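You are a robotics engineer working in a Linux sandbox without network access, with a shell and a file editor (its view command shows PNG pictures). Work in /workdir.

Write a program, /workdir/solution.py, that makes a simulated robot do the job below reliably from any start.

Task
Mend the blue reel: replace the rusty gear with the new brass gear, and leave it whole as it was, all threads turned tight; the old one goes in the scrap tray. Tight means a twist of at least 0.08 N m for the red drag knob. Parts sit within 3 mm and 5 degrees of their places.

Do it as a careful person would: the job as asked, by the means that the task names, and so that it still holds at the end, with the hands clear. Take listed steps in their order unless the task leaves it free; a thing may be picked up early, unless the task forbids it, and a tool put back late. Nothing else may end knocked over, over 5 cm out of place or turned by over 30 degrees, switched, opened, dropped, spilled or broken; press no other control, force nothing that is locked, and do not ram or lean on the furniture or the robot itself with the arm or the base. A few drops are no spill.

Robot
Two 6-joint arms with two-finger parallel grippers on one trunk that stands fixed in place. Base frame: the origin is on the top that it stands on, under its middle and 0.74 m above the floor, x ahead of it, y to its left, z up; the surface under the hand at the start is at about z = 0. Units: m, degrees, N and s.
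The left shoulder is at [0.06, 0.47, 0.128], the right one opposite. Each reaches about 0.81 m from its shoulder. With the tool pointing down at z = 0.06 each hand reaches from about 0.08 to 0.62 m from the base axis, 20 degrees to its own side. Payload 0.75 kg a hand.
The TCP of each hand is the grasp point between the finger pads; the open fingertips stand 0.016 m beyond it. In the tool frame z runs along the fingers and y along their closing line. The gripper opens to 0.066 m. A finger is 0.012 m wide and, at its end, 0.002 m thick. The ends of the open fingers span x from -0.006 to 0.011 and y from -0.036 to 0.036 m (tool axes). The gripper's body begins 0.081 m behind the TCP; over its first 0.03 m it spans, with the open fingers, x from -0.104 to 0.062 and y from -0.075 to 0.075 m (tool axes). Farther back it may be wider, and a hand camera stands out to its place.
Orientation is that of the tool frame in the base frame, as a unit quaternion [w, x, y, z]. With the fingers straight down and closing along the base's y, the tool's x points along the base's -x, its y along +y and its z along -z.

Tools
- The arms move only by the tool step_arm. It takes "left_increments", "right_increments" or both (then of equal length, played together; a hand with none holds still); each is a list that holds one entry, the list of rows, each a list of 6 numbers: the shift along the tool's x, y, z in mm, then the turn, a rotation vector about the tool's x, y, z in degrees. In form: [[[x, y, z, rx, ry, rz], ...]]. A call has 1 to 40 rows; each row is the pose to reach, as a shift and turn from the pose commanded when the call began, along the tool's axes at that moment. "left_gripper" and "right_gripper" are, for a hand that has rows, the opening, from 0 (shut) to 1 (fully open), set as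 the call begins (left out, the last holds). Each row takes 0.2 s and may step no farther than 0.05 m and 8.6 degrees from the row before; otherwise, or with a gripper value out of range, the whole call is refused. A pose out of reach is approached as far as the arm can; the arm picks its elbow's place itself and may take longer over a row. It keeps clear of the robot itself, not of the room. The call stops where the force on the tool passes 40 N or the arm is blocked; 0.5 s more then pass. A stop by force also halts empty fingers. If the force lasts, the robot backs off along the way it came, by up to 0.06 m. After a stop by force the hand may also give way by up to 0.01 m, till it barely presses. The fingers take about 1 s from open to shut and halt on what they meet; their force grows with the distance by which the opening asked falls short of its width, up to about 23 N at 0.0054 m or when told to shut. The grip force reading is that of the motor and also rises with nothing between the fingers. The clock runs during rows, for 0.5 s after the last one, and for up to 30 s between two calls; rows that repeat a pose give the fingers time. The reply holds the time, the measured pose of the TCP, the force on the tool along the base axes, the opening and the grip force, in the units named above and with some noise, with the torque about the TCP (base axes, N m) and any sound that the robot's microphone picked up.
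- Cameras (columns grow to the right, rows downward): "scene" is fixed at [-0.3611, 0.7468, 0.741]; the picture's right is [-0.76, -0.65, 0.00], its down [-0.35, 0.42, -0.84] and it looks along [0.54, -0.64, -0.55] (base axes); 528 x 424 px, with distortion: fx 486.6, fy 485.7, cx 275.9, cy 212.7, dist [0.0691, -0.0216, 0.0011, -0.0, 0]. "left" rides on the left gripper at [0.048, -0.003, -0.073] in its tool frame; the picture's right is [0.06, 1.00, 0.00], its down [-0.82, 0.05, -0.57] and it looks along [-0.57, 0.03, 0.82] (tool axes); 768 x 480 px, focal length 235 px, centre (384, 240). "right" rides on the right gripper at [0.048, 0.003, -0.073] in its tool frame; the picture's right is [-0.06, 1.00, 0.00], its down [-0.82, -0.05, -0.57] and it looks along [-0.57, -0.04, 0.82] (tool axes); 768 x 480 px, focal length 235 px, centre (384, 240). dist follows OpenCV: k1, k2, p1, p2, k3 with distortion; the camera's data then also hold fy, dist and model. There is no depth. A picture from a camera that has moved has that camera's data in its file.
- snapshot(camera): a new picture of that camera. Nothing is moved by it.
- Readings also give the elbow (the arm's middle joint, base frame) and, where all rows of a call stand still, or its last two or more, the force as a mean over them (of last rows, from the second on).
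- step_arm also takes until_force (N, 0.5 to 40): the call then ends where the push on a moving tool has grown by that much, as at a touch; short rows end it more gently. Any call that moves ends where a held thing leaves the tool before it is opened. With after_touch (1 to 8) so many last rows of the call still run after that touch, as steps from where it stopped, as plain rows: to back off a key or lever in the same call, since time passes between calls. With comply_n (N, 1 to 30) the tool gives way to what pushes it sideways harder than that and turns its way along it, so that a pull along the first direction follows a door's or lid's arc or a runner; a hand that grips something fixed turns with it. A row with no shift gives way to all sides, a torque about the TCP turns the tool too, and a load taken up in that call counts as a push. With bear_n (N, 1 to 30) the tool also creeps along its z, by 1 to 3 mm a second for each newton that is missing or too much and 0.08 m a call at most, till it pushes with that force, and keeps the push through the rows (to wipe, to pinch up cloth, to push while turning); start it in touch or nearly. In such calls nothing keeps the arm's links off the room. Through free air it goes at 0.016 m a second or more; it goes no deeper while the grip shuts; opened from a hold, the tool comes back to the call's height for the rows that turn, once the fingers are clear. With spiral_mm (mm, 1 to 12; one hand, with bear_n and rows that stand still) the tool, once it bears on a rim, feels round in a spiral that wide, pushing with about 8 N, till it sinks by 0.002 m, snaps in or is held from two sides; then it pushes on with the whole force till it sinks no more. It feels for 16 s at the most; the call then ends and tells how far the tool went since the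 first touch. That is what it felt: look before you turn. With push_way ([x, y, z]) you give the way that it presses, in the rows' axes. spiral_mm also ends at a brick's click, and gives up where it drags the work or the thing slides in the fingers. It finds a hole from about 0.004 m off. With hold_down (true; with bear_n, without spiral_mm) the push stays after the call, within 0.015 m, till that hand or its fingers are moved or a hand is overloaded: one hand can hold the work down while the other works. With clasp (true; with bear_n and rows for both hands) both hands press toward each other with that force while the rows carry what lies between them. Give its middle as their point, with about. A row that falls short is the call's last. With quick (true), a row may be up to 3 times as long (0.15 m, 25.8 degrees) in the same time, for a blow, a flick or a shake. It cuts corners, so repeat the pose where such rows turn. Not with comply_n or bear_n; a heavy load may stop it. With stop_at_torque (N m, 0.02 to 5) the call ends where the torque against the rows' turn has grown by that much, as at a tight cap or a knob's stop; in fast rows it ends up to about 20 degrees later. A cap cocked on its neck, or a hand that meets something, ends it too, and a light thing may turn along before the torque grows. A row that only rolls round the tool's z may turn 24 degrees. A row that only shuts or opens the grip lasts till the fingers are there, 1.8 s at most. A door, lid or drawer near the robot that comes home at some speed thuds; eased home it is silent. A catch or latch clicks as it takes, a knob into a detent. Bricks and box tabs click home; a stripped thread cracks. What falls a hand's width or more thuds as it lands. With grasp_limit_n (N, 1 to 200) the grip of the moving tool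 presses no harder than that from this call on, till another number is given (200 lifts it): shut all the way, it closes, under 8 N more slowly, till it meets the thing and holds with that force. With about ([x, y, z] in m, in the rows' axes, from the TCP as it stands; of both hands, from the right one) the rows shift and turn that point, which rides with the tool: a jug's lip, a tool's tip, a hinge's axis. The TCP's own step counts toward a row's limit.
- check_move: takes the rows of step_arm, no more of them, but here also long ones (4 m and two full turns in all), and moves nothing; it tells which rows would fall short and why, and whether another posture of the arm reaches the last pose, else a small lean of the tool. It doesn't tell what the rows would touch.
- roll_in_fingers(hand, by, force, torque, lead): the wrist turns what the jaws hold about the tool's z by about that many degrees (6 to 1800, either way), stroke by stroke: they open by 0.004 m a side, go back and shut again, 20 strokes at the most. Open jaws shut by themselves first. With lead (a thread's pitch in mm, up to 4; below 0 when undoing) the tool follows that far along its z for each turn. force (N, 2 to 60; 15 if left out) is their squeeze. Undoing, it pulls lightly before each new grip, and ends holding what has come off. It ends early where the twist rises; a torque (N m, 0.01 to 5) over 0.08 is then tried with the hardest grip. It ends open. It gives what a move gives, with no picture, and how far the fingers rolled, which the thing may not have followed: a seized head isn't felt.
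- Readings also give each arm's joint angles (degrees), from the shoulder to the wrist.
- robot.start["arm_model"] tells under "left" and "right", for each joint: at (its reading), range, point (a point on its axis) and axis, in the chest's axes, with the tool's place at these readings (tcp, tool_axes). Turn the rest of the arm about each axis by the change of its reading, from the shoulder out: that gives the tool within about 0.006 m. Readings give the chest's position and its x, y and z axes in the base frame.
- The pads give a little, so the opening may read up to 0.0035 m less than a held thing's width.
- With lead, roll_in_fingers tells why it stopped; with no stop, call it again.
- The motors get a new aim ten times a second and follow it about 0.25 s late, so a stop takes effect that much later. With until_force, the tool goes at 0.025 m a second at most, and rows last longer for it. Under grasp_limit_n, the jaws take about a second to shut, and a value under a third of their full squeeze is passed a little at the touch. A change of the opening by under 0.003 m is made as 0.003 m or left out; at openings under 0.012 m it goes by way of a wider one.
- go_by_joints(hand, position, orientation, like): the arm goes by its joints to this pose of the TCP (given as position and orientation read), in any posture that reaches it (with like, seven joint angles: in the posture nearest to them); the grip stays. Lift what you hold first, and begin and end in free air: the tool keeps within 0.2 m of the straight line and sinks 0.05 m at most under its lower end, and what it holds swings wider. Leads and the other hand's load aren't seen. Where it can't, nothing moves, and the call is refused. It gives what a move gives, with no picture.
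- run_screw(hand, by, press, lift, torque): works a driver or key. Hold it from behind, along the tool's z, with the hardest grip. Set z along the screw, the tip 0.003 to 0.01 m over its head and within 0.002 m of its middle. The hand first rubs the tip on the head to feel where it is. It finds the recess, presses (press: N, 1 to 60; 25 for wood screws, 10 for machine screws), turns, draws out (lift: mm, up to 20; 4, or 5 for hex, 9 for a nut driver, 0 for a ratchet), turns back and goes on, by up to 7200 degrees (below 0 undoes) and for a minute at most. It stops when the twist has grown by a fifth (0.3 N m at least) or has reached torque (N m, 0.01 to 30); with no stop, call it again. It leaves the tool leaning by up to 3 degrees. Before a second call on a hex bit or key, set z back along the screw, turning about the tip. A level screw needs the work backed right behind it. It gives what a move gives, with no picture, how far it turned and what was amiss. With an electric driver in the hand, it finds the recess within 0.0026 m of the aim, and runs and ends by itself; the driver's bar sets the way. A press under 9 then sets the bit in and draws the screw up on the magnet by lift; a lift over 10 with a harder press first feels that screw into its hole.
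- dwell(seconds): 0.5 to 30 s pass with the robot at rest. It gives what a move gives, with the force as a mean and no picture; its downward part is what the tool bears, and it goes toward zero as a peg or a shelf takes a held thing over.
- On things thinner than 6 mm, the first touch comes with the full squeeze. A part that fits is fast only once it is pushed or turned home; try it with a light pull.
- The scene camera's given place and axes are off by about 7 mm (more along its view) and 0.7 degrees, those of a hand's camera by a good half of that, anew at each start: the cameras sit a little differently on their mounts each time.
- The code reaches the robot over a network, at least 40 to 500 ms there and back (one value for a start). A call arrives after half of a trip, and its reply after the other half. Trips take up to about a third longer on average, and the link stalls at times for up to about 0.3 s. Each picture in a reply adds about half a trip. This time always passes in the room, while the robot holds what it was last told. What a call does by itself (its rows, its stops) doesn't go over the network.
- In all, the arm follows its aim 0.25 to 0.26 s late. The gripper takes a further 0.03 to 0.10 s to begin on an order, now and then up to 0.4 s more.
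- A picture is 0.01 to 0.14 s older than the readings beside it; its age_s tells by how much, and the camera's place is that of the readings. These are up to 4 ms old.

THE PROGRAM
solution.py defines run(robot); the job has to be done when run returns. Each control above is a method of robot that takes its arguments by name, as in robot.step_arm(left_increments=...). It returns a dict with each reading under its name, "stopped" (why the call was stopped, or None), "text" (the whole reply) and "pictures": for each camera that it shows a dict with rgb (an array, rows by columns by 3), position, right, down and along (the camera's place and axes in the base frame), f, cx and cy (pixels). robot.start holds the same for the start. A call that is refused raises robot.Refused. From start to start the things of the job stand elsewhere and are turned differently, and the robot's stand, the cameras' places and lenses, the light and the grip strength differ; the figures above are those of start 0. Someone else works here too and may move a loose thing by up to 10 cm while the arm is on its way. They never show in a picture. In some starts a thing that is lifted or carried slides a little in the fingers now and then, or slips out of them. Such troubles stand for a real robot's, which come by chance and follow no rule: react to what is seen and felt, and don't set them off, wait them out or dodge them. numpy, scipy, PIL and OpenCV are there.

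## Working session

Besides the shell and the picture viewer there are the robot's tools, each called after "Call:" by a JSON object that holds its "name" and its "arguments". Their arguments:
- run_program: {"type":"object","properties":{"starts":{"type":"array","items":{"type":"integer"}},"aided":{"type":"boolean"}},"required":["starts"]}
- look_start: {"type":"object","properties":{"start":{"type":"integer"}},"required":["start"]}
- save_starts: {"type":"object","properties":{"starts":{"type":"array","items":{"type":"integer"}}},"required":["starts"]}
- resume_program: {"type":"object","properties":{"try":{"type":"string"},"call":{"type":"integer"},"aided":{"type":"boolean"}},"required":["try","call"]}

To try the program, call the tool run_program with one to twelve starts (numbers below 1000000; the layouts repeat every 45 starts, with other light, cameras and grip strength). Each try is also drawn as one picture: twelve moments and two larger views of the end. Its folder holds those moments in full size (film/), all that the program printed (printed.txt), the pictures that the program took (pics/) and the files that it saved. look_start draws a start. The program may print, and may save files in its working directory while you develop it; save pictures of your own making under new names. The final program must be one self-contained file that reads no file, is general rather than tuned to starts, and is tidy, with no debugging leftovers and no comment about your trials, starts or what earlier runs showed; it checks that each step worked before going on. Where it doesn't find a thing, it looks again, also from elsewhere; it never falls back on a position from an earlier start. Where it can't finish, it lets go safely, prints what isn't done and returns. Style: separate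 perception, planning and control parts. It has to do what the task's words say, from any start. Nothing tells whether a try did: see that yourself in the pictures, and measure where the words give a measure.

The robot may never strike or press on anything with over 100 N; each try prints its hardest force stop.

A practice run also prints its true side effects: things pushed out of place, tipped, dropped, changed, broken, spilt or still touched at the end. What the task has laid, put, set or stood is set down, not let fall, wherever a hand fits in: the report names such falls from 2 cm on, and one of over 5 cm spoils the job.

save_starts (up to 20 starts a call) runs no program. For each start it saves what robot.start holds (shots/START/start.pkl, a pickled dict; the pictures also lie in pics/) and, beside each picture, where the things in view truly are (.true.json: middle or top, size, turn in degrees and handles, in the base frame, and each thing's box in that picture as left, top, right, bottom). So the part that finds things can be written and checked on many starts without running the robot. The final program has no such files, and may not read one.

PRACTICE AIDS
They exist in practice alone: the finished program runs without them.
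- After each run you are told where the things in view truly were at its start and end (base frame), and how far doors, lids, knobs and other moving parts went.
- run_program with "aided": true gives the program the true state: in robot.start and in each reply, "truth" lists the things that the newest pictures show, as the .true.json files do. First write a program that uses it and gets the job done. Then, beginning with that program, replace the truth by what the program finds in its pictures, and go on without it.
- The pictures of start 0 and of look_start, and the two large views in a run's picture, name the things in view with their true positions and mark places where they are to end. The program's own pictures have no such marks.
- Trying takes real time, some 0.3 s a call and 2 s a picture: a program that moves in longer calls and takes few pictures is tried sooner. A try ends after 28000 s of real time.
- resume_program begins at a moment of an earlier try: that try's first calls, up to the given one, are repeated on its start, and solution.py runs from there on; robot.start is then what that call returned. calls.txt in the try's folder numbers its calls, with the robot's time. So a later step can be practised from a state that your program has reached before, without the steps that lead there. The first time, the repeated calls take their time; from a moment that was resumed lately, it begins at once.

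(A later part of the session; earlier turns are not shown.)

```bash
cd /workdir && cat src/c_parts.py src/c_table.py
```

```text
# =============================================================================
# Perception: round parts, found by fitting their outlines to pictures
# =============================================================================

# Cues: weights for the logarithms of red, green and blue, and for colourfulness.
RED = np.array([0.7, -1.0, 0.3, 0.0])
YELLOW = np.array([0.3, 0.7, -1.0, 0.0])
GOLD = np.array([0.4, 0.6, -0.5, 0.0])
RUST = np.array([0.8, -0.4, -0.6, 0.0])
WARM = np.array([0.6, 0.2, -0.8, 0.0])
DARK = np.array([-1.0, -1.0, -1.0, 0.0]) / 3
GREY = np.array([0.0, 0.0, 0.0, -1.5])


@dataclass
class Ring:
    """A circle on a part (mm, from its foot) across which the colour changes."""
    radius: float
    height: float
    cue: object = None      # the tint that is stronger inside than outside; None for any change
    side: int = 0           # +1 or -1 if only the half near to or far from the camera shows
    thin: bool = False      # a line of that tint, not an edge
    ragged: float = 0.0     # how far teeth stand out from the circle
    weight: float = 1.0

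    def probes(self, facing, pixel, count):
        """Points inside the outline, and for each of them those outside; facing is the camera's direction."""
        spread = np.radians(75 if self.side else 180 - 180 / count)
        angles = np.arctan2(facing[1], facing[0]) + np.pi * (self.side < 0) + np.linspace(-spread, spread, count)
        outward = np.c_[np.cos(angles), np.sin(angles), 0 * angles]
        points = (self.radius * outward + self.height * UP) * MM
        across = unit(np.cross(facing, np.cross(UP, outward)))
        across = across * np.sign((across * outward).sum(1, keepdims=True)) * pixel + outward * self.ragged * MM
        if self.thin:
            return points, [points - 1.8 * across, points + 1.8 * across]
        return points - across, [points + across]


@dataclass
class Flanks:
    """The two straight outlines of an upright cylinder (mm)."""
    radius: float
    low: float
    high: float
    cue: object = None
    weight: float = 1.0

    def probes(self, facing, pixel, count):
        outward = unit(np.cross(UP, facing)) * np.repeat([-1, 1], count // 2)[:, None]
        points = (self.radius * outward + np.tile(np.linspace(self.low, self.high, count // 2), 2)[:, None] * UP) * MM
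        return points - outward * pixel, [points + outward * pixel]


def outline_scores(outlines, view, feet, rotations, reach, count=36):
    """How well the outlines fit a view, from 0 to 1, for each place of the foot; reach is in pixels."""
    colours = view.log_colours(0.6 * reach)
    offset = view.position - feet.mean(0)
    pixel = reach * max(offset @ -view.pose[:3, 2], 0.03) / view.focal[0]
    facing = unit(offset) @ rotations.mean(0)

    def colours_at(points):
        pixels = view.project(feet[:, None] + points @ rotations.transpose(0, 2, 1)).astype(np.float32)
        return cv2.remap(colours, pixels, None, cv2.INTER_LINEAR)

    total = 0
    for outline in outlines:
        inside, outsides = outline.probes(facing, pixel, count)
        changes = colours_at(inside) - np.array([colours_at(outside) for outside in outsides])
        change = np.linalg.norm(changes[..., :3], axis=-1) / 2 if outline.cue is None else changes @ outline.cue
        change = change.min(0)
        total += outline.weight * (change / (np.abs(change) + 0.25)).mean(1)
    return total / sum(outline.weight for outline in outlines) * view.contains(view.project(feet), 8)


def disc_grid(radius, step):
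    steps = np.arange(-np.ceil(radius / step), np.ceil(radius / step) + 1) * step
    grid = np.stack(np.meshgrid(steps, steps, [0.0]), -1).reshape(-1, 3)
    return grid[np.linalg.norm(grid, axis=1) <= radius]


def search_outlines(outlines, views, centre, radius, witnesses, shunned=()):
    """The place on the level of the centre that fits best in so many of the views, and its score."""
    best = (-1, centre)
    patch = disc_grid(0.043, 2 * MM)
    patch = patch[np.abs(patch).max(1) < 0.031]
    for middle in centre + disc_grid(radius + 0.03, 0.06):
        scores = [outline_scores(outlines, view, middle + patch, np.eye(3)[None], 1.8, 14)
                  for view in views if view.contains(view.project(middle), -20)]
        if len(scores) >= witnesses:
            scores = np.sort(scores, axis=0)[-witnesses:].mean(0)
            for place in shunned:
                scores[np.linalg.norm((middle + patch - place)[:, :2], axis=1) < 0.012] = 0
            best = max(best, (scores.max(), middle + patch[scores.argmax()]), key=lambda entry: entry[0])
    return best[1], best[0]


def fit_outlines(outlines, views, guess, radius, height_spread=0.0, tilt_spread=0.0):
    """The pose of a part whose foot is within the radius of the guessed pose, and how well it fits."""
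    foot, rotation = guess[:3, 3], guess[:3, :3]

    def scores_of(steps, reach):
        tilts = Rotation.from_rotvec(np.c_[steps[:, 3:], 0 * steps[:, 3]], degrees=True).as_matrix()
        feet, rotations = foot + steps[:, :3] @ rotation.T, rotation @ tilts
        return np.mean([outline_scores(outlines, view, feet, rotations, reach) for view in views], 0), feet, rotations

    pixel = min(np.linalg.norm(view.position - foot) for view in views) / views[0].focal[0]
    grid = np.pad(disc_grid(radius, 1.5 * pixel), ((0, 0), (0, 2)))
    grid = np.concatenate([grid + [0, 0, level * height_spread, 0, 0] for level in ((-1, 0, 1) if height_spread else (0,))])
    best = grid[scores_of(grid, 1.6)[0].argmax()]
    shape = np.diag([1.5 * pixel, 1.5 * pixel, height_spread / 2, tilt_spread, tilt_spread])
    random = np.random.default_rng(0)
    for round_ in range(18 if tilt_spread else 10):
        draws = random.standard_normal((100, 5)) @ shape.T
        steps = best + np.r_[draws, -draws]
        leaders = steps[np.argsort(-scores_of(steps, 1.6 if round_ < 3 else 1.0)[0])[:30]]
        values, axes = np.linalg.eigh((leaders - best).T @ (leaders - best) / len(leaders))
        best, shape = leaders.mean(0), axes * np.sqrt(np.maximum(values, 0)) * 1.15
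    score, feet, rotations = scores_of(best[None], 1.0)
    return make_pose(rotations[0], feet[0]), score[0]


@dataclass(frozen=True, eq=False)
class Part:
    """A part of the reel. Heights count from its foot."""
    name: str
    radius: float
    height: float
    hold: float         # the height at which the pads take it
    seat: float         # how far below the shaft's tip its foot lies when fitted
    mouth: float        # the height at which its bore begins
    outlines: tuple
    good_fit: float     # the score from which its outlines count as seen

    @property
    def opening(self):
        return min(2 * self.radius + 0.018, 0.066)


KNOB = Part('drag knob', 0.019, 0.019, 0.005, 0.011, 0.0,
            (Ring(18.8, 1, RED, side=1), Ring(18.8, 5, RED, side=-1)), 0.35)
SPOOL = Part('spool', 0.0285, 0.052, 0.039, 0.063, 0.022,
             (Ring(3.4, 52, DARK), Ring(28.2, 51.3, YELLOW, side=-1)), 0.3)
BEARING = Part('bearing', 0.0085, 0.008, 0.0065, 0.049, 0.0,
               (Ring(3.1, 8, DARK), Ring(5.9, 8, RED, thin=True), Ring(8.5, 7.5, GREY, side=-1),
                Ring(8.5, 7.5, side=-1, weight=0.5)), 0.28)
RUSTY_GEAR = Part('rusty gear', 0.012, 0.011, 0.0075, 0.060, 0.0,
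                  (Ring(3.1, 11, DARK), Ring(11.5, 8, RUST, ragged=0.9, weight=1.5)), 0.25)
BRASS_GEAR = Part('brass gear', 0.012, 0.011, 0.0075, 0.060, 0.0,
                  (Ring(3.1, 11, DARK), Ring(12, 8, GOLD, ragged=0.9, weight=1.5)), 0.4)

# Outlines on the reel, counted from the shaft's tip. Each landmark is the uppermost thing when so many
# parts are fitted (the rotor's nut, a gear, the bearing, the spool, the knob), with its good fit.
SHAFT_TIP = (Flanks(2.8, -10, -2, GREY), Flanks(2.8, -10, -2), Ring(2.4, -0.7, GREY, side=-1), Ring(2.4, -0.7, side=-1))
LANDMARKS = (((Ring(5.75, -62, WARM),), 0.33),
             ((Ring(12.8, -55, WARM, ragged=0.9),), 0.42),
             ((Ring(8.8, -42.5, GREY), Ring(5.9, -42, RED, thin=True)), 0.15),
             ((Ring(28.2, -11.7, YELLOW, side=-1),), 0.27),
             ((Ring(18.8, -10, RED, side=1), Ring(18.8, -6, RED, side=-1)), 0.35))
WHOLE = len(LANDMARKS) - 1


@dataclass
class Reel:
    """The reel as last seen."""
    count: int              # how many parts are on the shaft
    tip: np.ndarray         # the shaft's tip
    axis: np.ndarray        # the point at the tip's height over the middle of the uppermost part
    lift: float             # how far the knob stands over its seat


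def read_reel(views, tip, radius):
    """What close views show of the reel, whose shaft's tip is expected within a radius; or None."""
    for count in range(WHOLE, -1, -1):
        outlines, good_fit = LANDMARKS[count]
        play = 3 * MM * (count == WHOLE)
        pose, score = fit_outlines(outlines, views, upright(tip + play * UP), radius, play)
        if score > good_fit:
            axis = np.r_[pose[:2, 3], tip[2]]
            if count == WHOLE:
                return Reel(count, axis, axis, pose[2, 3] - tip[2])
            pose, score = fit_outlines(SHAFT_TIP, views, pose, 3 * MM)
            return Reel(count, pose[:3, 3] if score > 0.22 else axis, axis, 0.0)
    return None


# =============================================================================
# Perception: the bench, its free room and the tray
# =============================================================================

def tints(view):
    colours = view.log_colours(1.0)
    return colours[..., 0:2] - colours[..., 1:3]


def leaning_board(points):
    """The points that lie on one leaning plane, such as the leaflet's face, and its upward normal; or None."""
    points = points[(points[:, 2] > 0.015) & (np.abs(points).max(1) < 0.7)]
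    if len(points) < 15:
        return None
    a, b, c = points[np.random.default_rng(0).integers(len(points), size=(3, 600))]
    normals = unit(np.cross(b - a, c - a) + [1e-12, 0, 0])
    on_plane = np.abs(normals @ points.T - (normals * a).sum(1, keepdims=True)) < 4 * MM
    on_plane &= (np.abs(np.abs(normals[:, 2:]) - 0.45) < 0.3)
    face = points[on_plane[on_plane.sum(1).argmax()]]
    if len(face) < 15:
        return None
    normal = np.linalg.svd(face - face.mean(0), full_matrices=False)[2][2]
    return face, normal * np.sign(normal[2])


class Bench:
    """What a hand's views show of the bench. The room in front of bare wood or mat is free."""

    UNSEEN, WOOD, MAT, PLAIN, OTHER = range(5)
    TRAY_SIZE, TRAY_FLOOR, TRAY_HEIGHT = np.array([0.12, 0.10]), 0.004, 0.022
    GOOD_TRAY_FIT = 0.45

    def __init__(self, views, points):
        self.fingers = cv2.dilate(finger_shadow(views).astype(np.uint8), np.ones((9, 9), np.uint8)) > 0
        samples = np.concatenate([tints(view)[::6, ::6][view.rgb[::6, ::6].mean(-1) > 70] for view in views])
        self.neutral = np.zeros(2)      # the tint that grey things have in this camera
        for reach in (0.18, 0.12, 0.08, 0.08, 0.06):
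            near = np.linalg.norm(samples - self.neutral, axis=1) < reach
            self.neutral = np.median(samples[near], axis=0) if near.any() else self.neutral
        self.sights = [(view, self.label(view)) for view in views]
        heights = points[np.abs(points[:, 2]) < 0.01, 2]
        self.level = np.median(np.r_[heights, 0.002, 0.002])
        self.board = leaning_board(points)

    def label(self, view):
        """What each pixel shows: wood, mat, something plain grey or something else."""
        red, yellow = np.moveaxis(tints(view) - self.neutral, -1, 0)
        wood = (red > 0.1) & (red < 0.42) & (yellow > 0.08) & (yellow < 0.42) & (np.abs(yellow - red) < 0.16)
        mat = (red < -0.15) & (yellow > 0.03) & (yellow < 0.35)
        bare = cv2.morphologyEx((wood | mat).astype(np.uint8), cv2.MORPH_CLOSE, np.ones((5, 5), np.uint8))
        bare = cv2.morphologyEx(bare, cv2.MORPH_OPEN, np.ones((9, 9), np.uint8)) > 0
        plain = (np.hypot(red, yellow) < 0.2) & (view.rgb.mean(-1) > 55)
        return np.select([self.fingers, bare & (red < 0), bare, plain],
                         [self.UNSEEN, self.MAT, self.WOOD, self.PLAIN], self.OTHER).astype(np.uint8)

    def add(self, views):
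        self.sights += [(view, self.label(view)) for view in views]

    def seen_at(self, points):
        return np.array([view.sample(labels, points) for view, labels in self.sights])

    def is_bare(self, points):
        return np.isin(self.seen_at(points), (self.WOOD, self.MAT)).any(0)

    def solid_cells(self, grid):
        """Which points of a grid (x, y, height) may be filled: never seen through, and standing or hiding bench."""
        floor = self.is_bare(grid[:, :, 0])
        cell = grid[1, 1, 0, :2] - grid[0, 0, 0, :2]
        free, hiding = np.zeros((2,) + grid.shape[:3], bool)
        for level, layer in enumerate(np.moveaxis(grid, 2, 0)):
            for view, labels in self.sights:
                seen = view.sample(labels, layer)
                free[:, :, level] |= np.isin(seen, (self.WOOD, self.MAT))
                other = seen >= self.PLAIN
                behind = view.on_level(view.project(layer[other]), self.level)[:, :2]
                hiding[other, level] |= map_coordinates(floor, ((behind - grid[0, 0, 0, :2]) / cell).T, order=0)
        if self.board:      # no bench shows behind the room over its face
            face, normal = self.board
            ahead = grid @ normal - face.mean(0) @ normal
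            near = cKDTree(face[:, :2]).query(grid[:, :, 0, :2])[0] < 0.13
            free |= (ahead > 0.006) & (near & (ahead[:, :, 0] < 0.02))[..., None]
        solid = ~free
        for level in range(1, grid.shape[2]):
            overhang = maximum_filter(solid[:, :, level - 1], 21 if grid[0, 0, level, 2] < 0.14 else 3)
            solid[:, :, level] &= solid[:, :, level - 1] | (overhang & hiding[:, :, level])
        return solid

    def is_wood(self, points):
        seen = self.seen_at(points)
        return (seen == self.WOOD).sum(0) > 2 * (seen == self.MAT).sum(0)

    def label_beyond(self, view, point):
        """The labels of the rows of a view that lie over a point, such as the edge of a held part."""
        labels = self.label(view)
        labels[max(int(view.project(point)[1]), 0):] = self.UNSEEN
        return labels

    def find_tray(self, sights, around, reach, reel):
        """The middle of the tray's floor: a grey oblong with bare bench round it; and how well it fits."""
        cell = 3 * MM
        steps = np.arange(-reach - 0.1, reach + 0.1, cell)
        grid = np.stack(np.meshgrid(around[0] + steps, around[1] + steps, self.level + self.TRAY_HEIGHT / 2), -1)[:, :, 0]
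        seen = np.array([view.sample(labels, grid) for view, labels in sights])
        plain, known = (seen == self.PLAIN).sum(0), np.isin(seen, (self.WOOD, self.MAT, self.PLAIN)).sum(0)
        greyness = ((2 * plain - known) / np.maximum(known, 1)).astype(np.float32)
        offsets = np.stack(np.meshgrid(*[np.arange(-33, 34) * cell] * 2), -1)
        scores = []
        for angle in range(0, 180, 6):
            beyond = (np.abs(offsets @ turn('z', angle)[:2, :2]) - self.TRAY_SIZE / 2).max(-1)
            inside, rim = (beyond < 0) & (beyond > -0.03), (beyond > 0) & (beyond < 0.015)
            scores.append(cv2.filter2D(greyness, -1, (inside / inside.sum() - rim / rim.sum()) / 2))
        scores = np.max(scores, 0) * (np.linalg.norm(grid[..., :2] - reel[:2], axis=-1) > 0.08)
        best = np.unravel_index(scores.argmax(), scores.shape)
        return np.r_[grid[best][:2], self.level + self.TRAY_FLOOR], scores[best]
```

```bash
cd /workdir && cat src/d_plan.py src/e_hand.py
```

```text
# =============================================================================
# Planning: grasps and places with room for the hand
# =============================================================================

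PAD = np.array([1.5, 0.0, 11.0]) * MM       # the point between the pads that takes a part, in the tool frame
HOVER = 0.06


class Room:
    """How far each place over the bench is from the things that stand on it."""

    CORNER, CELL, SHAPE = np.array([-0.15, -0.75, 0.008]), np.array([0.006, 0.006, 0.01]), (130, 250, 28)

    def __init__(self, bench):
        self.grid = self.CORNER + np.moveaxis(np.indices(self.SHAPE), 0, -1) * self.CELL
        self.solid = bench.solid_cells(self.grid)
        self.distances = None

    def update(self, freed=(), taken=()):
        """Work out the distances with some upright cylinders (foot, radius, height) left out or added."""
        solid = self.solid.copy()
        for value, cylinders in ((False, freed), (True, taken)):
            for foot, radius, height in cylinders:
                inside = np.linalg.norm(self.grid[:, :, 0, :2] - foot[:2], axis=-1) < radius
                solid[inside[..., None] & (self.grid[..., 2] < foot[2] + height)] = value
        outside, inside = (distance_transform_edt(cells, sampling=self.CELL) for cells in (~solid, solid))
        self.distances = np.where(solid, self.CELL[0] / 2 - inside, outside - self.CELL[0] / 2)

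    def clearance(self, points):
        """The least distance of a cloud of points, or of each of several, from anything; below zero inside."""
        cells = np.moveaxis((points - self.CORNER) / self.CELL, -1, 0)
        above = np.maximum(cells[2] - self.SHAPE[2] + 1, 0) * self.CELL[2]
        return (map_coordinates(self.distances, cells, order=1, mode='nearest') + above).min(-1)


def hand_hull(gap):
    """Points on the fingers and on the underside of the gripper's body, in the tool frame."""
    fingers = [[x, side * (gap / 2 + thickness), 0.016 - depth]
               for depth in (0.0, 0.015, 0.03, 0.045, 0.06, 0.078) for side in (-1, 1)
               for x in (-0.004 - 0.17 * depth, 0.009 + 0.17 * depth) for thickness in (0.002, 0.003 + 0.45 * depth)]
    body = [[x, y, z] for x in np.linspace(-0.104, 0.062, 8) for y in np.linspace(-0.075, 0.075, 7)
            for z in (-0.081, -0.115) if z > -0.1 or abs(y) > 0.07 or x < -0.1 or x > 0.06]
    return np.array(fingers + body)


def grasp_pose(part, pose, heading, lean):
    """The tool pose that holds a part standing at this pose."""
    rotation = pose[:3, :3] @ pointing_down(np.zeros(3), heading, -lean)[:3, :3]
    return make_pose(rotation, apply(pose, part.hold * UP) - rotation @ PAD)


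def choose_grasp(hand, room, part, pose, leans, spins=np.arange(-160, 161, 16)):
    """The reachable grasp with the most room, and its lean; earlier leans are preferred. None if there is none."""
    hull, bearing = hand_hull(part.opening), hand.bearing(pose[:3, 3])
    options = []
    for rank, lean in enumerate(leans):
        for spin in spins:
            grasp = grasp_pose(part, pose, bearing + spin, lean)
            clearance = room.clearance(apply(grasp, hull))
            merit = min(clearance, 0.025) + min(clearance, 0.006) * 4 - abs(spin) * 6e-5 - 0.022 * (rank > 0) - rank * MM
            options.append((merit, grasp, lean))
    for _, grasp, lean in sorted(options, key=lambda option: -option[0]):
        if hand.can_go_down_to(grasp):
            return grasp, lean
    return None, None


def choose_place(hand, room, bench, part, leans):
    """A foot for the part on bare wood near the hand, and a heading at which the hand has room with these leans."""
    feet = disc_grid(0.42, 0.012)
    feet = feet[np.linalg.norm(feet, axis=1) > 0.19 + 0.0018 * max(leans)] + np.r_[hand.chain.shoulder[:2], bench.level]
    feet = feet[(feet[:, 0] > 0.04) & (feet[:, 0] < 0.4)]
    angles = np.radians(np.arange(0, 360, 30))
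    rim = np.c_[np.cos(angles), np.sin(angles), 0 * angles]
    feet = feet[bench.is_wood(feet[:, None] + rim * (part.radius + 0.012)).all(1)]
    own_room = room.clearance(feet[:, None] + rim * part.radius)
    feet, own_room = feet[own_room > 0.008], own_room[own_room > 0.008]
    bearings, options = np.array([hand.bearing(foot) for foot in feet]), []
    for heading in range(-180, 180, 15):
        hull = np.concatenate([apply(grasp_pose(part, np.eye(4), heading, lean), hand_hull(part.opening)) for lean in leans])
        clearance = np.minimum(room.clearance(feet[:, None] + hull), own_room)
        spin = np.abs((heading - bearings + 180) % 360 - 180)
        merit = (np.minimum(clearance, 0.022) + 0.3 * np.minimum(own_room, 0.045) - 4e-5 * spin
                 - 0.02 * np.linalg.norm((feet - hand.position)[:, :2], axis=1))
        options += [(merit[k], heading, feet[k]) for k in np.nonzero((clearance > 0.004) & (spin < 150))[0]]
    for _, heading, foot in sorted(options, key=lambda option: -option[0])[:1500]:
        if all(hand.can_go_down_to(grasp_pose(part, upright(foot), heading, lean)) for lean in leans):
            return foot, heading
    raise Trouble(f'there is no free place for the {part.name}')


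def choose_viewpoints(hand, room, grasp):
    """Poses over a grasp from which the part is seen from two sides and, last, from the middle."""
    hull, middle = hand_hull(hand.FULL_GAP), raised(grasp, HOVER)
    enough = min(room.clearance(apply(middle, hull)), 0.01)
    poses = [upright(turn('z', heading_of(grasp) + angle) @ [0.042, 0, 0.015]) @ middle
             for angle in (90, -90, 135, -135, 45, -45, 180, 0)]
    poses = [pose for pose in poses if room.clearance(apply(pose, hull)) >= enough and hand.can_go_to(pose)]
    if not poses:
        return [raised(middle, 0.05), middle]
    farthest = max(poses, key=lambda pose: np.linalg.norm(pose[:3, 3] - poses[0][:3, 3]))
    return [poses[0], farthest, middle]


# =============================================================================
# Control: one arm with its gripper and camera
# =============================================================================

WAIST, SHOULDER, ELBOW, FOREARM, WRIST, ROLL = range(6)


def eased(count):
    """Parts of a way, one for each row, that start and end gently."""
    parts = np.arange(1, count + 1) / count
    return parts - 0.7 * np.sin(2 * np.pi * parts) / (2 * np.pi)


class Hand:
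    """Moves an arm to true poses, making up for the friction of its joints."""

    FULL_GAP = 0.066
    TRAVEL_HEIGHT = 0.25

    def __init__(self, robot, side):
        self.robot, self.side = robot, side
        self.chain = Chain(robot.start, side)
        self.mirror = np.sign(self.chain.axes[WAIST, 2])
        self.model = ArmModel(self.chain)
        self.note(robot.start)
        self.aim = self.chain.pose(self.joints)     # the pose last commanded, in the motors' terms
        self.aim_known = False

    def note(self, reply):
        w, x, y, z = reply[self.side + '_orientation']
        read = make_pose(Rotation.from_quat([x, y, z, w]).as_matrix(), reply[self.side + '_position'])
        self.joints = self.chain.refine(np.array(reply[self.side + '_joint angles'])[self.chain.moving], read)
        self.gap = reply[self.side + '_finger_gap']
        self.reply = reply

    @property
    def pose(self):
        return self.model.tool(self.joints)

    @property
    def position(self):
        return self.pose[:3, 3]

    @property
    def twist(self):
        """The torque (N m) with which the tool turns clockwise, as seen from above."""
        return -np.array(self.reply[self.side + '_ft_torque']) @ self.pose[:3, 2]

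    def look(self):
        picture = self.robot.snapshot(camera=self.side)['pictures'][self.side]
        return View(picture, self.joints).correct(self.model)

    # ---- kinematics

    def bearing(self, point):
        """The heading at which the wrist stands straight over this point."""
        offset = np.asarray(point)[:2] - self.chain.shoulder[:2]
        return np.degrees(np.arctan2(offset[1], offset[0]))

    def over(self, position, lean=0.0, spin=0.0, sway=0.0):
        """The pose at this position with the fingers leaning away from the shoulder, then spun about themselves."""
        return pointing_down(position, self.bearing(position), -lean, sway) @ pose_of([0, 0, 0, 0, 0, spin])

    def solve(self, pose):
        """The joint angles of the usual posture for a pose, or None."""
        bearing = self.bearing(pose[:3, 3])
        spin = (bearing - heading_of(pose) + 180) % 360 - 180
        joints = self.model.joints_for(pose, np.array([self.mirror * bearing, 10, 90, 0, 75, self.mirror * spin]))
        if joints is None or (np.minimum(joints - self.chain.limits[:, 0], self.chain.limits[:, 1] - joints) < 3).any():
            return None
        return joints if abs(joints[FOREARM]) < 70 and joints[ELBOW] > 25 else None

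    def can_reach(self, pose):
        return self.solve(pose) is not None

    def can_go_to(self, pose):
        """Whether the pose is in reach and the way there keeps clear of the robot itself."""
        if not self.can_reach(pose):
            return False
        try:
            rows = self.rows_for([self.aim_for(joints) for joints in self.route(pose)[::-3][::-1]])
            return 'fall short' not in self.robot.check_move(**{self.side + '_increments': [rows]})['text']
        except (Trouble, self.robot.Refused):
            return False

    def can_go_down_to(self, grasp):
        """Whether a grasp can be made from above, with some room to spare toward the shoulder."""
        nearer = upright(turn('z', self.bearing(grasp[:3, 3])) @ [-0.008, 0, 0]) @ grasp
        return self.can_reach(grasp) and self.can_reach(raised(grasp, HOVER)) and self.can_go_to(nearer)

    def solve_leaning(self, pose):
        """Joint angles for a pose, with the fingers leaning more or less if it cannot be reached as it is."""
        across = turn('z', self.bearing(pose[:3, 3]))[:, 1]
        for lean in (0, 8, -8, 16, -16, 24, -24, 32, -32, 42, -42, 55):
            joints = self.solve(displaced(pose, np.r_[0, 0, 0, across * lean]))
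            if joints is not None:
                return joints
        raise Trouble(f'the {self.side} hand cannot reach {pose[:3, 3].round(3)}')

    def line(self, start, end, pace, guess):
        """Joint angles along a straight line; pace is the mean way a row."""
        step, path = difference(end, start), [guess]
        for part in eased(int(np.ceil(max(np.linalg.norm(step[:3]) * MM / pace, np.linalg.norm(step[3:]) / 4.5))) + 1):
            path.append(self.model.joints_for(displaced(start, step * part), path[-1]))
            if path[-1] is None:
                raise Trouble(f'the {self.side} hand cannot go straight to {end[:3, 3].round(3)}')
        return path[1:]

    def sweep(self, waypoints):
        """Joint angles that pass evenly from one waypoint to the next."""
        places = np.array([self.chain.pose(joints)[:3, 3] for joints in waypoints])
        rows = np.maximum(np.linalg.norm(np.diff(places, axis=0), axis=1) / 0.027,
                          np.abs(np.diff(waypoints, axis=0)).max(1) / 5.5)
        marks = np.r_[0, np.cumsum(rows + 1e-6)]
        at = eased(int(np.ceil(marks[-1])) + 1) * marks[-1]
        return list(np.transpose([np.interp(at, marks, angles) for angles in np.transpose(waypoints)]))

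    def column(self, pose, height):
        """Joint angles at steps straight over a pose, up to a height."""
        rise = height - pose[2, 3]
        count = int(np.ceil(rise / 0.04)) if rise > 2 * MM else 0
        return [self.solve_leaning(raised(pose, rise * step / count)) for step in range(1, count + 1)]

    def route(self, pose, height=TRAVEL_HEIGHT):
        """Joint angles that go up, across at a height that clears everything, and down to a pose."""
        up = [self.joints] + self.column(self.pose, height)
        down = self.column(pose, height)[::-1] + [self.solve_leaning(pose)]
        return [joints for leg in (up, [up[-1], down[0]], down) if len(leg) > 1 for joints in self.sweep(leg)]

    def arc_to(self, carried, target, free):
        """The joint angles that bring a point riding with the tool onto the target, by the free joints alone."""
        joints = self.joints.copy()
        for _ in range(4):
            pose, jacobian = self.chain.pose_and_jacobian(joints + self.model.offsets)
            point = apply(pose, carried)
            slopes = jacobian[:3] + np.radians(np.cross(jacobian[3:].T, point - pose[:3, 3])).T / MM
            joints[free] += np.linalg.lstsq(slopes[:, free], (target - point) / MM, rcond=None)[0]
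        return joints

    # ---- commands

    def aim_for(self, joints, way=0.0):
        """The aim that leaves the joints at these angles; way is +1, -1 or 0 as each rises, sinks or rests."""
        lever = np.radians(np.linalg.norm((self.chain.pose(joints)[:3, 3] - self.chain.shoulder)[:2])) / MM
        rising = np.array([-0.18, 0.105 * lever - 0.62, -0.13, -0.18, -0.22, -0.20])
        sinking = np.array([0.16, 0.27 * lever + 0.30, 0.82, 0.17, 0.25, 0.22])
        return self.chain.pose(joints - (rising + sinking) / 2 - way * (rising - sinking) / 2)

    def anchor(self):
        """Command a whole pose in free air, so that later rows count from a known one."""
        aim = self.aim_for(self.joints)
        x, y, z, w = Rotation.from_matrix(aim[:3, :3]).as_quat()
        try:
            self.note(self.robot.go_by_joints(hand=self.side, position=aim[:3, 3].tolist(), orientation=[w, x, y, z],
                                              like=self.reply[self.side + '_joint angles']))
        except self.robot.Refused:
            return
        self.aim, self.aim_known = aim, True

    def rows_for(self, aims):
        """The aims as rows, whose turns go on counting beyond half a turn."""
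        rows = [np.zeros(6)]
        for aim in aims:
            row = step_of(inv(self.aim) @ aim)
            other_way = np.r_[row[:3], row[3:] - 360 * unit(row[3:] + 1e-9)]
            rows.append(min(row, other_way, key=lambda option: np.linalg.norm(option - rows[-1])))
        return [row.tolist() for row in rows[1:]]

    def send(self, aims, gap=None, **options):
        """Play the aims as rows, split as the robot demands; returns whether a stop that was asked for came."""
        rows, last = [], self.aim
        for aim in aims:
            step = step_of(inv(last) @ aim)
            longest_turn = 23.6 if np.abs(step[:5]).max() < 1e-6 else 8.4
            parts = int(np.ceil(max(np.linalg.norm(step[:3]) / 48, np.linalg.norm(step[3:]) / longest_turn, 1)))
            rows += [last @ pose_of(step * part / parts) for part in range(1, parts + 1)]
            last = aim
        if gap is not None:
            options[self.side + '_gripper'] = float(np.clip(gap / self.FULL_GAP, 0, 1))
        for first in range(0, len(rows), 40):
            batch = rows[first:first + 40]
            options[self.side + '_increments'] = [[step_of(inv(self.aim) @ aim).tolist() for aim in batch]]
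            try:
                self.note(self.robot.step_arm(**options))
            except self.robot.Refused as refusal:
                raise Trouble(f'a move of the {self.side} arm was refused: {refusal}') from refusal
            self.aim = batch[-1]
            if self.reply['stopped']:
                self.aim, self.aim_known = self.aim_for(self.joints), False
                if 'stop_at_torque' in options and 'torque' in self.reply['stopped']:
                    return True
                raise Trouble(f"the {self.side} arm was stopped: {self.reply['stopped']}")
        return False

    def play(self, path, **options):
        """Follow joint angles, leading each moving joint by its lag; a joint with next to no way rests."""
        aims, reached, way = [], self.joints, np.zeros(6)
        for joints in path:
            moving = (np.abs(joints - reached) > 0.08) | ((joints - reached) * way > 0)
            way = np.where(moving, np.sign(joints - reached), way)
            reached = np.where(moving, joints, reached)
            aims.append(self.aim_for(reached, way))
        self.send(aims, **options)

    def move(self, *poses, pace=0.022, **options):
        """Go through the poses in straight lines."""
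        path, start = [], self.pose
        for pose in poses:
            path += self.line(start, pose, pace, path[-1] if path else self.joints)
            start = pose
        self.play(path, **options)

    def rise(self, height=TRAVEL_HEIGHT, **options):
        waypoints = self.column(self.pose, height)
        if waypoints:
            self.play(self.sweep([self.joints] + waypoints), **options)

    def travel(self, pose, height=TRAVEL_HEIGHT, **options):
        """Go by the route to a pose in free air."""
        if not self.aim_known:
            self.rise(height)
            self.anchor()
        route = self.route(pose, height)
        self.play(route, **options)
        if np.linalg.norm(self.model.tool(route[-1])[:3, 3] - self.position) > 4 * MM:
            self.anchor()

    def reach(self, pose, tolerance, **options):
        """Come down to a pose within a sideways tolerance; after a miss, come down again with it allowed for."""
        goal = pose
        self.move(goal, pace=0.012, **options)
        for _ in range(3):
            miss = difference(pose, self.pose)[:3]
            if np.linalg.norm(miss[:2]) * MM < tolerance and -1.4 < miss[2] < 2:
                return
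            if np.linalg.norm(miss) > 6:
                raise Trouble(f'something is in the way of the {self.side} hand')
            goal = displaced(goal, np.r_[0.8 * miss, 0, 0, 0])
            self.move(raised(goal, 0.014), goal, pace=0.007)

    def relax(self):
        """Stop pressing and creeping."""
        self.send([self.aim_for(self.joints)] * 2)

    def set_gap(self, gap, relax=False):
        """Open or shut the fingers while the arm rests."""
        self.send([self.aim_for(self.joints) if relax else self.aim] * 3, gap=gap)

    def roll_by(self, angle, step=23.5, **options):
        """Turn the wrist alone, clockwise as seen from above; returns whether a stop that was asked for came."""
        angles = np.linspace(0, angle, int(np.ceil(abs(angle) / step)) + 2)[1:]
        return self.send([self.aim @ pose_of([0, 0, 0, 0, 0, a]) for a in angles], **options)

    def roll_to(self, angle, **options):
        return self.roll_by(angle - self.mirror * self.joints[ROLL], **options)

    def line_up(self, carried, target, tolerance=0.45 * MM):
        """Set waist and wrist so that the shoulder alone lowers a carried point onto the target.

        Joints stick and then jump, so each setting is made with a run-up and is checked by the readings."""
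        run_up, lever = np.array([0.9, 0, 0, 0, -1.6, 0]), np.array([7.5, 0, 0, 0, 3.7, 0]) * MM
        trim = np.zeros(6)
        for attempt in range(8):
            wanted = self.arc_to(carried, target, [WAIST, SHOULDER, WRIST])
            amiss = np.abs((self.joints - wanted) * lever) > tolerance * (1 + 0.15 * max(attempt - 3, 0))
            if not amiss.any():
                return
            goal, way = np.where(amiss, wanted + trim, self.joints), np.sign(run_up) * amiss
            self.send([self.aim_for(goal - run_up * amiss, -way)] * 2
                      + [self.aim_for(goal - run_up * amiss * left, way) for left in (0.55, 0.2, 0.05, 0)])
            trim -= 0.6 * np.clip(self.joints - wanted, -0.5, 0.5) * amiss

    def dip(self, carried, target):
        """Lower a carried point toward the target by the shoulder alone; returns the height that it gets to."""
        self.play(np.linspace(self.joints, self.arc_to(carried, target, [SHOULDER]), 6)[1:])
        return apply(self.pose, carried)[2]
```

```bash
cd /workdir && cat src/f_worker.py
```

```text
# =============================================================================
# Control: what one hand can do with the parts
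# =============================================================================

# Viewpoints over each half of the bench: x, y, z, lean, spin and sway.
SURVEY = {'right': [(0.21, -0.36, 0.29, -20, 0, 0), (0.13, -0.30, 0.28, -10, 55, 10), (0.22, -0.22, 0.29, 22, 0, 0),
                    (0.28, -0.28, 0.30, 0, -75, -10), (0.27, -0.15, 0.31, 10, -70, 8), (0.12, -0.18, 0.27, -5, 60, -8)],
          'left': [(0.24, 0.37, 0.27, -20, 0, 0), (0.11, 0.28, 0.26, -25, 0, 8), (0.14, 0.17, 0.26, 10, -55, 10),
                   (0.29, 0.25, 0.27, 0, 65, -10), (0.30, 0.14, 0.30, 15, 55, 0), (0.28, 0.06, 0.30, 25, -30, -8),
                   (0.22, 0.10, 0.28, 15, -70, 0)]}
# Viewpoints round the knob: back toward the shoulder, up, lean and spin.
ROUND_KNOB = {'right': [(0.0, 0.075, 0, 75), (0.03, 0.06, 20, 0), (0.0, 0.075, -8, -75), (0.0, 0.05, 0, 0)],
              'left': [(0.03, 0.075, 25, 60), (0.03, 0.075, 25, -60), (0.01, 0.075, 30, -20), (0.02, 0.055, 22, 0)]}
REST = {'right': (0.22, -0.36, 0.29), 'left': (0.24, 0.36, 0.28)}
BENCH_MIDDLE = np.array([0.18, 0.0, 0.0])
KNOB_HEIGHT = 0.16          # of the knob's foot over the bench, on the whole reel
STROKE = 165                # how far the wrist rolls to either side
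STROKE_LEAD = 0.9 * MM      # how far the knob travels in one stroke
THREAD = 6 * MM             # how far it rises till it is free
TIGHT_TWIST = 0.17          # N m as read: the 0.08 asked for, the wrist's friction and a margin
FIRM_TWIST = 0.25           # N m as read, from which no more readings are needed
DIP_PATTERN = [(0, 0), (1.8, 0), (-1.8, 0), (0, 1.8), (0, -1.8), (2, 2), (-2, -2), (2, -2), (-2, 2), (3.6, 0), (-3.6, 0)]


@dataclass
class Place:
    """Where a part lies on the bench."""
    foot: np.ndarray
    heading: float = None   # that of the hand, if it has set the part down there


class Worker:
    """One hand with what it has seen. Each hand measures for itself, as the arms' errors differ."""

    def __init__(self, robot, side):
        self.hand = Hand(robot, side)
        self.bench = self.points = None
        self.tip = None         # the shaft's tip
        self.reel = None        # the reel as last seen, till it is touched again
        self.lean = 0           # how far the fingers must lean to work at the reel
        self.places = {}        # the parts that lie on the bench
        self.lost = {}          # where missing parts last were
        self.shunned = []       # places that turned out to be of no use
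        self.load = None        # the part that the fingers carry freely
        self.held = None        # its pose in the tool frame
        self.held_lean = 0

    # ---- looking

    def look_from(self, pose, height=Hand.TRAVEL_HEIGHT):
        self.hand.travel(pose, height, gap=Hand.FULL_GAP)
        return self.hand.look()

    def look_round(self, shift=(0, 0, 0)):
        hand = self.hand
        return [self.look_from(hand.over(np.add(viewpoint[:3], shift), *viewpoint[3:])) for viewpoint in SURVEY[hand.side]]

    def survey(self, other=None):
        """Calibrate the arm, map the bench and find the reel; the other hand's points help with the map."""
        hand, views = self.hand, []
        for shift in ((0, 0, 0), (-0.02, 0.02, 0.02), (0.01, -0.02, 0.03)):
            views += self.look_round(shift)
            points = calibrate(hand.model, views)
            knob, score = search_outlines(KNOB.outlines, views, BENCH_MIDDLE + KNOB_HEIGHT * UP, 0.25, 3)
            if len(points) >= 20 and score > KNOB.good_fit:
                break
        else:
            raise Trouble(f'the {hand.side} camera does not find the reel')
        back = -turn('z', hand.bearing(knob))[:, 0]
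        near = [self.look_from(hand.over(knob + way * back + up * UP, lean, spin), 0.2)
                for way, up, lean, spin in ROUND_KNOB[hand.side]]
        self.points = calibrate(hand.model, views + near)
        knob, score = fit_outlines(KNOB.outlines, near, upright(knob), 0.012, 0.004)
        if score < KNOB.good_fit:
            raise Trouble(f'the {hand.side} camera does not make out the drag knob')
        self.tip = knob[:3, 3] + KNOB.seat * UP
        self.lean = next(lean for lean in (0, 22, 28, 34)
                         if lean == 34 or hand.can_reach(hand.over(self.tip + 0.07 * UP, lean - 2)))
        borrowed = np.zeros((0, 3)) if other is None else other.points[other.points[:, 2] > 0.015] + self.tip - other.tip
        self.bench = Bench(views + near, np.r_[self.points, borrowed])

    def view_reel(self, height):
        """Three views of the shaft from between the open fingers, which stand this high over its tip."""
        hand = self.hand
        pose = raised(hand.over(self.tip, self.lean) @ upright([0, 0, -0.015]), height) @ pose_of([0, 0, 0, 0, 0, -45])
        at_reel = np.linalg.norm((hand.position - self.tip)[:2]) < 0.02
        views = [self.look_from(pose, pose[2, 3] if at_reel else Hand.TRAVEL_HEIGHT)]
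        for angle in (90, -45):
            hand.roll_by(angle)
            views.append(hand.look())
        return views

    def see_reel(self):
        """The reel as it is now. It lies loose in its cradle, so it is measured anew after each touch."""
        for height, radius in ((0.02, 0.008), (0.03, 0.025), (0.02, 0.008), (0.08, 0.11), (0.02, 0.012)):
            if self.reel is None:
                reel = read_reel(self.view_reel(height), self.tip, radius)
                if reel:
                    self.tip, self.reel = reel.tip, reel if height < 0.025 else None
        if self.reel is None:
            raise Trouble(f'the {self.hand.side} camera does not make out the reel')
        return self.reel

    def room(self, freed=()):
        """The room over the bench, with the parts that lie there."""
        room = Room(self.bench)
        room.update(freed, [(place.foot, part.radius + 0.002, part.height) for part, place in self.places.items()]
                    + [(foot, 0.012, 0.012) for foot in self.shunned])
        return room

    def spot(self, part, views, centre, radius):
        """Note the part's place if the views show it on the bench near a point."""
        foot, score = search_outlines(part.outlines, views, np.r_[centre[:2], self.bench.level], radius, 2, self.shunned)
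        if score > part.good_fit:
            self.places[part] = Place(foot)
        return part in self.places

    def spot_anywhere(self, part, views):
        return self.spot(part, views, (BENCH_MIDDLE + REST[self.hand.side]) / 2, 0.35)

    def search(self, part):
        """Look for a part round its last place first, then everywhere; returns whether it was found."""
        hand = self.hand
        if part in self.lost:
            centre = self.lost.pop(part)
            views = [self.look_from(hand.over(np.r_[centre[:2], 0.23], 0, spin)) for spin in (70, 0, -70)]
            self.bench.add(views)
            if self.spot(part, views, centre, 0.13):
                return True
        views = self.look_round()
        self.bench.add(views)
        return self.spot_anywhere(part, views)

    def examine(self, part, place, grasp, room):
        """The pose of a part on the bench, measured from close above a grasp."""
        poses = choose_viewpoints(self.hand, room, grasp)
        views = [self.look_from(poses[0])]
        for pose in poses[1:]:
            self.hand.move(pose)
            views.append(self.hand.look())
        pose, score = fit_outlines(part.outlines, views, upright(place.foot), 0.012, 0.003 * (place.heading is None))
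        if part is BRASS_GEAR:
            leaning, score = fit_outlines(part.outlines, views, pose, 0.003, 0.002, 8)
            pose = leaning if tilt_of(leaning) > 6 else pose
        if score < part.good_fit:
            self.shunned.append(place.foot)
            raise Trouble(f'the {part.name} is not where it was')
        return pose

    def see_held(self):
        """Measure where the load sits between the fingers; returns the camera's place in the tool frame."""
        view = self.hand.look()
        pose, score = fit_outlines(self.load.outlines, [view], self.hand.pose @ self.held, 0.007)
        if score < 0.7 * self.load.good_fit:
            raise Trouble(f'the {self.load.name} does not sit in the fingers as it should')
        self.held = inv(self.hand.pose) @ pose
        return apply(inv(self.hand.pose), view.position)

    def find_tray(self):
        """The middle of the tray's floor as it stands now, seen past the load."""
        hand, bench = self.hand, self.bench
        tray, _ = bench.find_tray(bench.sights, BENCH_MIDDLE, 0.4, self.tip)
        for spin, reach in ((0, 0.12), (0, 0.12), (70, 0.25), (-70, 0.25), (0, 0.25)):
            beyond = turn('z', hand.bearing(tray) - spin) @ [0.03, 0, 0]
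            hand.travel(hand.over(np.r_[(tray + beyond)[:2], 0.24], 5, spin), 0.24)
            view = hand.look()
            edge = apply(hand.pose, PAD + [self.load.radius + 0.006, 0, 0.008])
            found, score = bench.find_tray([(view, bench.label_beyond(view, edge))], tray, reach, self.tip)
            if score > bench.GOOD_TRAY_FIT:
                if np.linalg.norm(found - tray) < 0.02:
                    return found
                tray = found
        raise Trouble('the scrap tray is not to be seen')

    # ---- taking

    def holds(self, part):
        return abs(self.hand.gap - (2 * part.radius - 1.3 * MM)) < 2.5 * MM

    def check_grip(self, part):
        if not self.holds(part):
            raise Trouble(f'the fingers do not hold the {part.name}')

    def grip(self, part, foot, heading, lean, tolerance):
        hand = self.hand
        hand.reach(grasp_pose(part, upright(foot), heading, lean), tolerance, gap=part.opening)
        hand.set_gap(0, relax=True)
        self.check_grip(part)
        self.held, self.held_lean = inv(hand.pose) @ upright(foot), lean

    def take_from_bench(self, part):
        """Pick a part up; returns whether it is held so that it can go onto the shaft."""
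        hand, place = self.hand, self.places.pop(part)
        self.lost[part] = place.foot
        room = self.room([(place.foot, part.radius + 0.01, part.height + 0.02)])
        if place.heading is None:
            grasp, lean = choose_grasp(hand, room, part, upright(place.foot), (self.lean, 0, -15, 22))
            if grasp is None:
                self.shunned.append(place.foot)
                raise Trouble(f'the {hand.side} hand cannot reach the {part.name}')
        else:
            grasp, lean = grasp_pose(part, upright(place.foot), place.heading, self.lean), self.lean
        pose = self.examine(part, place, grasp, room)
        foot = apply(pose, part.hold * UP) - part.hold * UP
        hand.move(raised(grasp_pose(part, upright(foot), heading_of(grasp), lean), 0.03), gap=part.opening)
        self.grip(part, foot, heading_of(grasp), lean, 2.2 * MM)
        self.load = part
        hand.move(raised(hand.pose, HOVER))
        self.check_grip(part)
        return lean == self.lean and tilt_of(pose) == 0

    def take_from_shaft(self, part):
        """Draw the uppermost part off the shaft."""
        hand, reel = self.hand, self.see_reel()
        foot = (reel.tip if part is SPOOL else reel.axis) + (reel.lift - part.seat) * UP
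        self.reel, self.lost[part] = None, self.tip
        self.grip(part, foot, hand.bearing(self.tip), self.lean, 1.6 * MM)
        hand.move(raised(hand.pose, self.tip[2] + 0.018 - foot[2]), pace=0.009)
        self.check_grip(part)
        self.load = part

    # ---- putting

    def holding(self, point, target, rotation):
        """The tool pose with this rotation that brings a point of the held part to the target."""
        return make_pose(rotation, target - rotation @ apply(self.held, point))

    def let_go(self, spare):
        """Open the fingers by so much."""
        self.hand.relax()
        self.hand.set_gap(self.hand.gap + spare)
        self.load = None

    def set_down(self, foot, heading):
        """Lower the load until it is borne, and let go; returns its foot."""
        hand, part = self.hand, self.load
        down = self.holding(np.zeros(3), foot, grasp_pose(part, np.eye(4), heading, self.held_lean)[:3, :3])
        self.lost[part] = (foot + hand.position) / 2
        hand.travel(raised(down, HOVER))
        self.lost[part] = foot
        self.check_grip(part)
        hand.move(raised(down, 0.012))
        hand.move(down, pace=0.005)
        reached = apply(hand.pose, self.held[:3, 3])
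        if reached[2] > foot[2] + 0.012:
            self.shunned.append(foot)
            raise Trouble(f'something lies where the {part.name} should go')
        self.let_go(0.012)
        hand.move(raised(hand.pose, 0.025), pace=0.01)
        return np.r_[reached[:2], foot[2]]

    def put_aside(self):
        part = self.load
        foot, heading = choose_place(self.hand, self.room(), self.bench, part, {self.held_lean, self.lean})
        self.places[part] = Place(self.set_down(foot, heading), heading)

    def put_in_tray(self):
        hand, part, tray = self.hand, self.load, self.find_tray()
        grasp, lean = choose_grasp(hand, self.room([(tray, 0.085, 0.12)]), part, upright(tray), (self.held_lean, -10, -20))
        if grasp is None:
            raise Trouble('the scrap tray is out of reach')
        self.held_lean = lean
        foot = self.set_down(tray, heading_of(grasp))
        view = self.look_from(raised(grasp, HOVER), HOVER)
        if fit_outlines(part.outlines, [view], upright(foot), 0.02)[1] < part.good_fit:
            raise Trouble(f'the {part.name} is not to be seen in the tray')

    def thread_on(self):
        """Find the shaft's tip with the load's bore and slip the bore over it."""
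        hand, part = self.hand, self.load
        mouth = part.mouth * UP
        rotation = grasp_pose(part, np.eye(4), hand.bearing(self.tip), self.lean)[:3, :3]
        outward, sideways = turn('z', hand.bearing(self.tip))[:, :2].T
        self.lost[part] = (self.tip + hand.position) / 2
        hand.travel(self.holding(np.zeros(3), self.tip + 0.018 * UP, rotation))
        self.reel, self.lost[part] = None, self.tip
        self.check_grip(part)
        camera = self.see_held()

        # Set down beside the bore first: that tells how high the part is held.
        carried, beside = apply(self.held, mouth), self.tip + 0.0045 * sideways
        hand.move(self.holding(mouth, beside + 0.008 * UP, rotation), pace=0.01)
        excess = hand.dip(carried, beside - 0.006 * UP) - self.tip[2] + 0.4 * MM
        if excess < -0.004:
            raise Trouble(f'the {part.name} does not meet the shaft')
        sight = hand.pose[:3, :3] @ (apply(self.held, part.height / 2 * UP) - camera)
        self.held = inv(hand.pose) @ upright(-sight * excess / sight[2]) @ hand.pose @ self.held
        carried = apply(self.held, mouth)

        for along, across in DIP_PATTERN:
            target = self.tip + (along * outward + across * sideways) * MM
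            hand.move(raised(hand.pose, 0.011), self.holding(mouth, target + 0.007 * UP, rotation), pace=0.008)
            hand.line_up(carried, target)
            if hand.dip(carried, target - 0.007 * UP) < self.tip[2] - 0.0027:
                self.load = None
                return
        raise Trouble(f'the {part.name} does not go onto the shaft')

    def slide_home(self, part):
        """Slide the held part down the shaft to its seat."""
        hand, seat = self.hand, self.tip[2] - part.seat
        for push in (0.002, 0.005, 0.009):
            hand.move(raised(hand.pose, seat - push - apply(hand.pose, self.held[:3, 3])[2]), pace=0.006)
            if apply(hand.pose, self.held[:3, 3])[2] < seat + 0.002:
                return
        raise Trouble(f'the {part.name} sticks on the shaft')

    def leave_reel(self):
        """Let go of what is on the shaft and rise clear of it."""
        self.let_go(0.014)
        self.hand.move(raised(self.hand.pose, max(self.tip[2] + 0.035 - self.hand.position[2], 0.005)), pace=0.014)

    def put_on_shaft(self):
        part = self.load
        self.thread_on()
        if part is not KNOB:
            self.slide_home(part)
        self.leave_reel()

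    # ---- the drag knob

    def take_knob(self, lift, angle):
        """Grip the knob, which stands so far over its seat, with the wrist on its axis and rolled to an angle."""
        hand = self.hand
        hand.set_gap(2 * KNOB.radius + 0.012)
        hand.roll_to(angle)
        grasp = pointing_down(self.tip + (0.7 * lift - KNOB.seat + KNOB.hold + PAD[2]) * UP, heading_of(hand.pose))
        miss = difference(hand.pose, grasp)[:3] * MM
        amiss = np.linalg.norm(miss[:2]) > 1.9 * MM or abs(miss[2]) > 1.4 * MM + 0.25 * lift
        if amiss:
            hand.move(raised(grasp, 0.012), pace=0.008)
            hand.reach(grasp, 1.4 * MM)
        hand.set_gap(0, relax=amiss)
        self.reel = None
        self.check_grip(KNOB)

    def unscrew_knob(self):
        """Turn the knob past the end of its thread."""
        lift = max(self.see_reel().lift, 0)
        for stroke in range(int(np.ceil((THREAD - lift) / STROKE_LEAD)) + 1):
            self.take_knob(min(lift + stroke * STROKE_LEAD, THREAD), STROKE)
            self.hand.roll_to(-STROKE)
        self.leave_reel()

    def run_knob_down(self):
        """Screw the knob on, slowly toward the end, until its twist rises."""
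        lift = self.see_reel().lift
        for _ in range(int(lift / STROKE_LEAD) + 3):
            self.take_knob(max(lift, 0), -STROKE)
            if self.hand.roll_to(STROKE, step=23.5 if lift > 2.5 * MM else 6, stop_at_torque=0.12):
                break
            lift -= STROKE_LEAD
        self.leave_reel()

    def tighten_knob(self):
        """Turn the knob by small steps until it is tight; returns whether it became so."""
        self.take_knob(max(self.see_reel().lift, 0), -30)
        twists, tight = [0.0], False
        while not tight and len(twists) < 45:
            self.hand.roll_by(1.3)
            twists.append(self.hand.twist)
            tight = np.mean(twists[-2:]) > FIRM_TWIST or min(twists[-5:]) > TIGHT_TWIST
        self.hand.set_gap(2 * KNOB.radius + 0.004)
        self.leave_reel()
        return tight

    # ---- after a step

    def recover(self):
        """Get back to empty fingers in free air: a load is set aside, a part on the shaft is left there."""
        self.reel = None
        if self.load and self.holds(self.load):
            self.hand.rise()
            self.put_aside()
        else:
            self.let_go(0.014 if self.hand.gap > 0.002 else 0)
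        self.hand.rise()

    def rest(self):
        self.reel = None
        self.hand.travel(self.hand.over(REST[self.hand.side], -10), gap=None if self.load else Hand.FULL_GAP)
```

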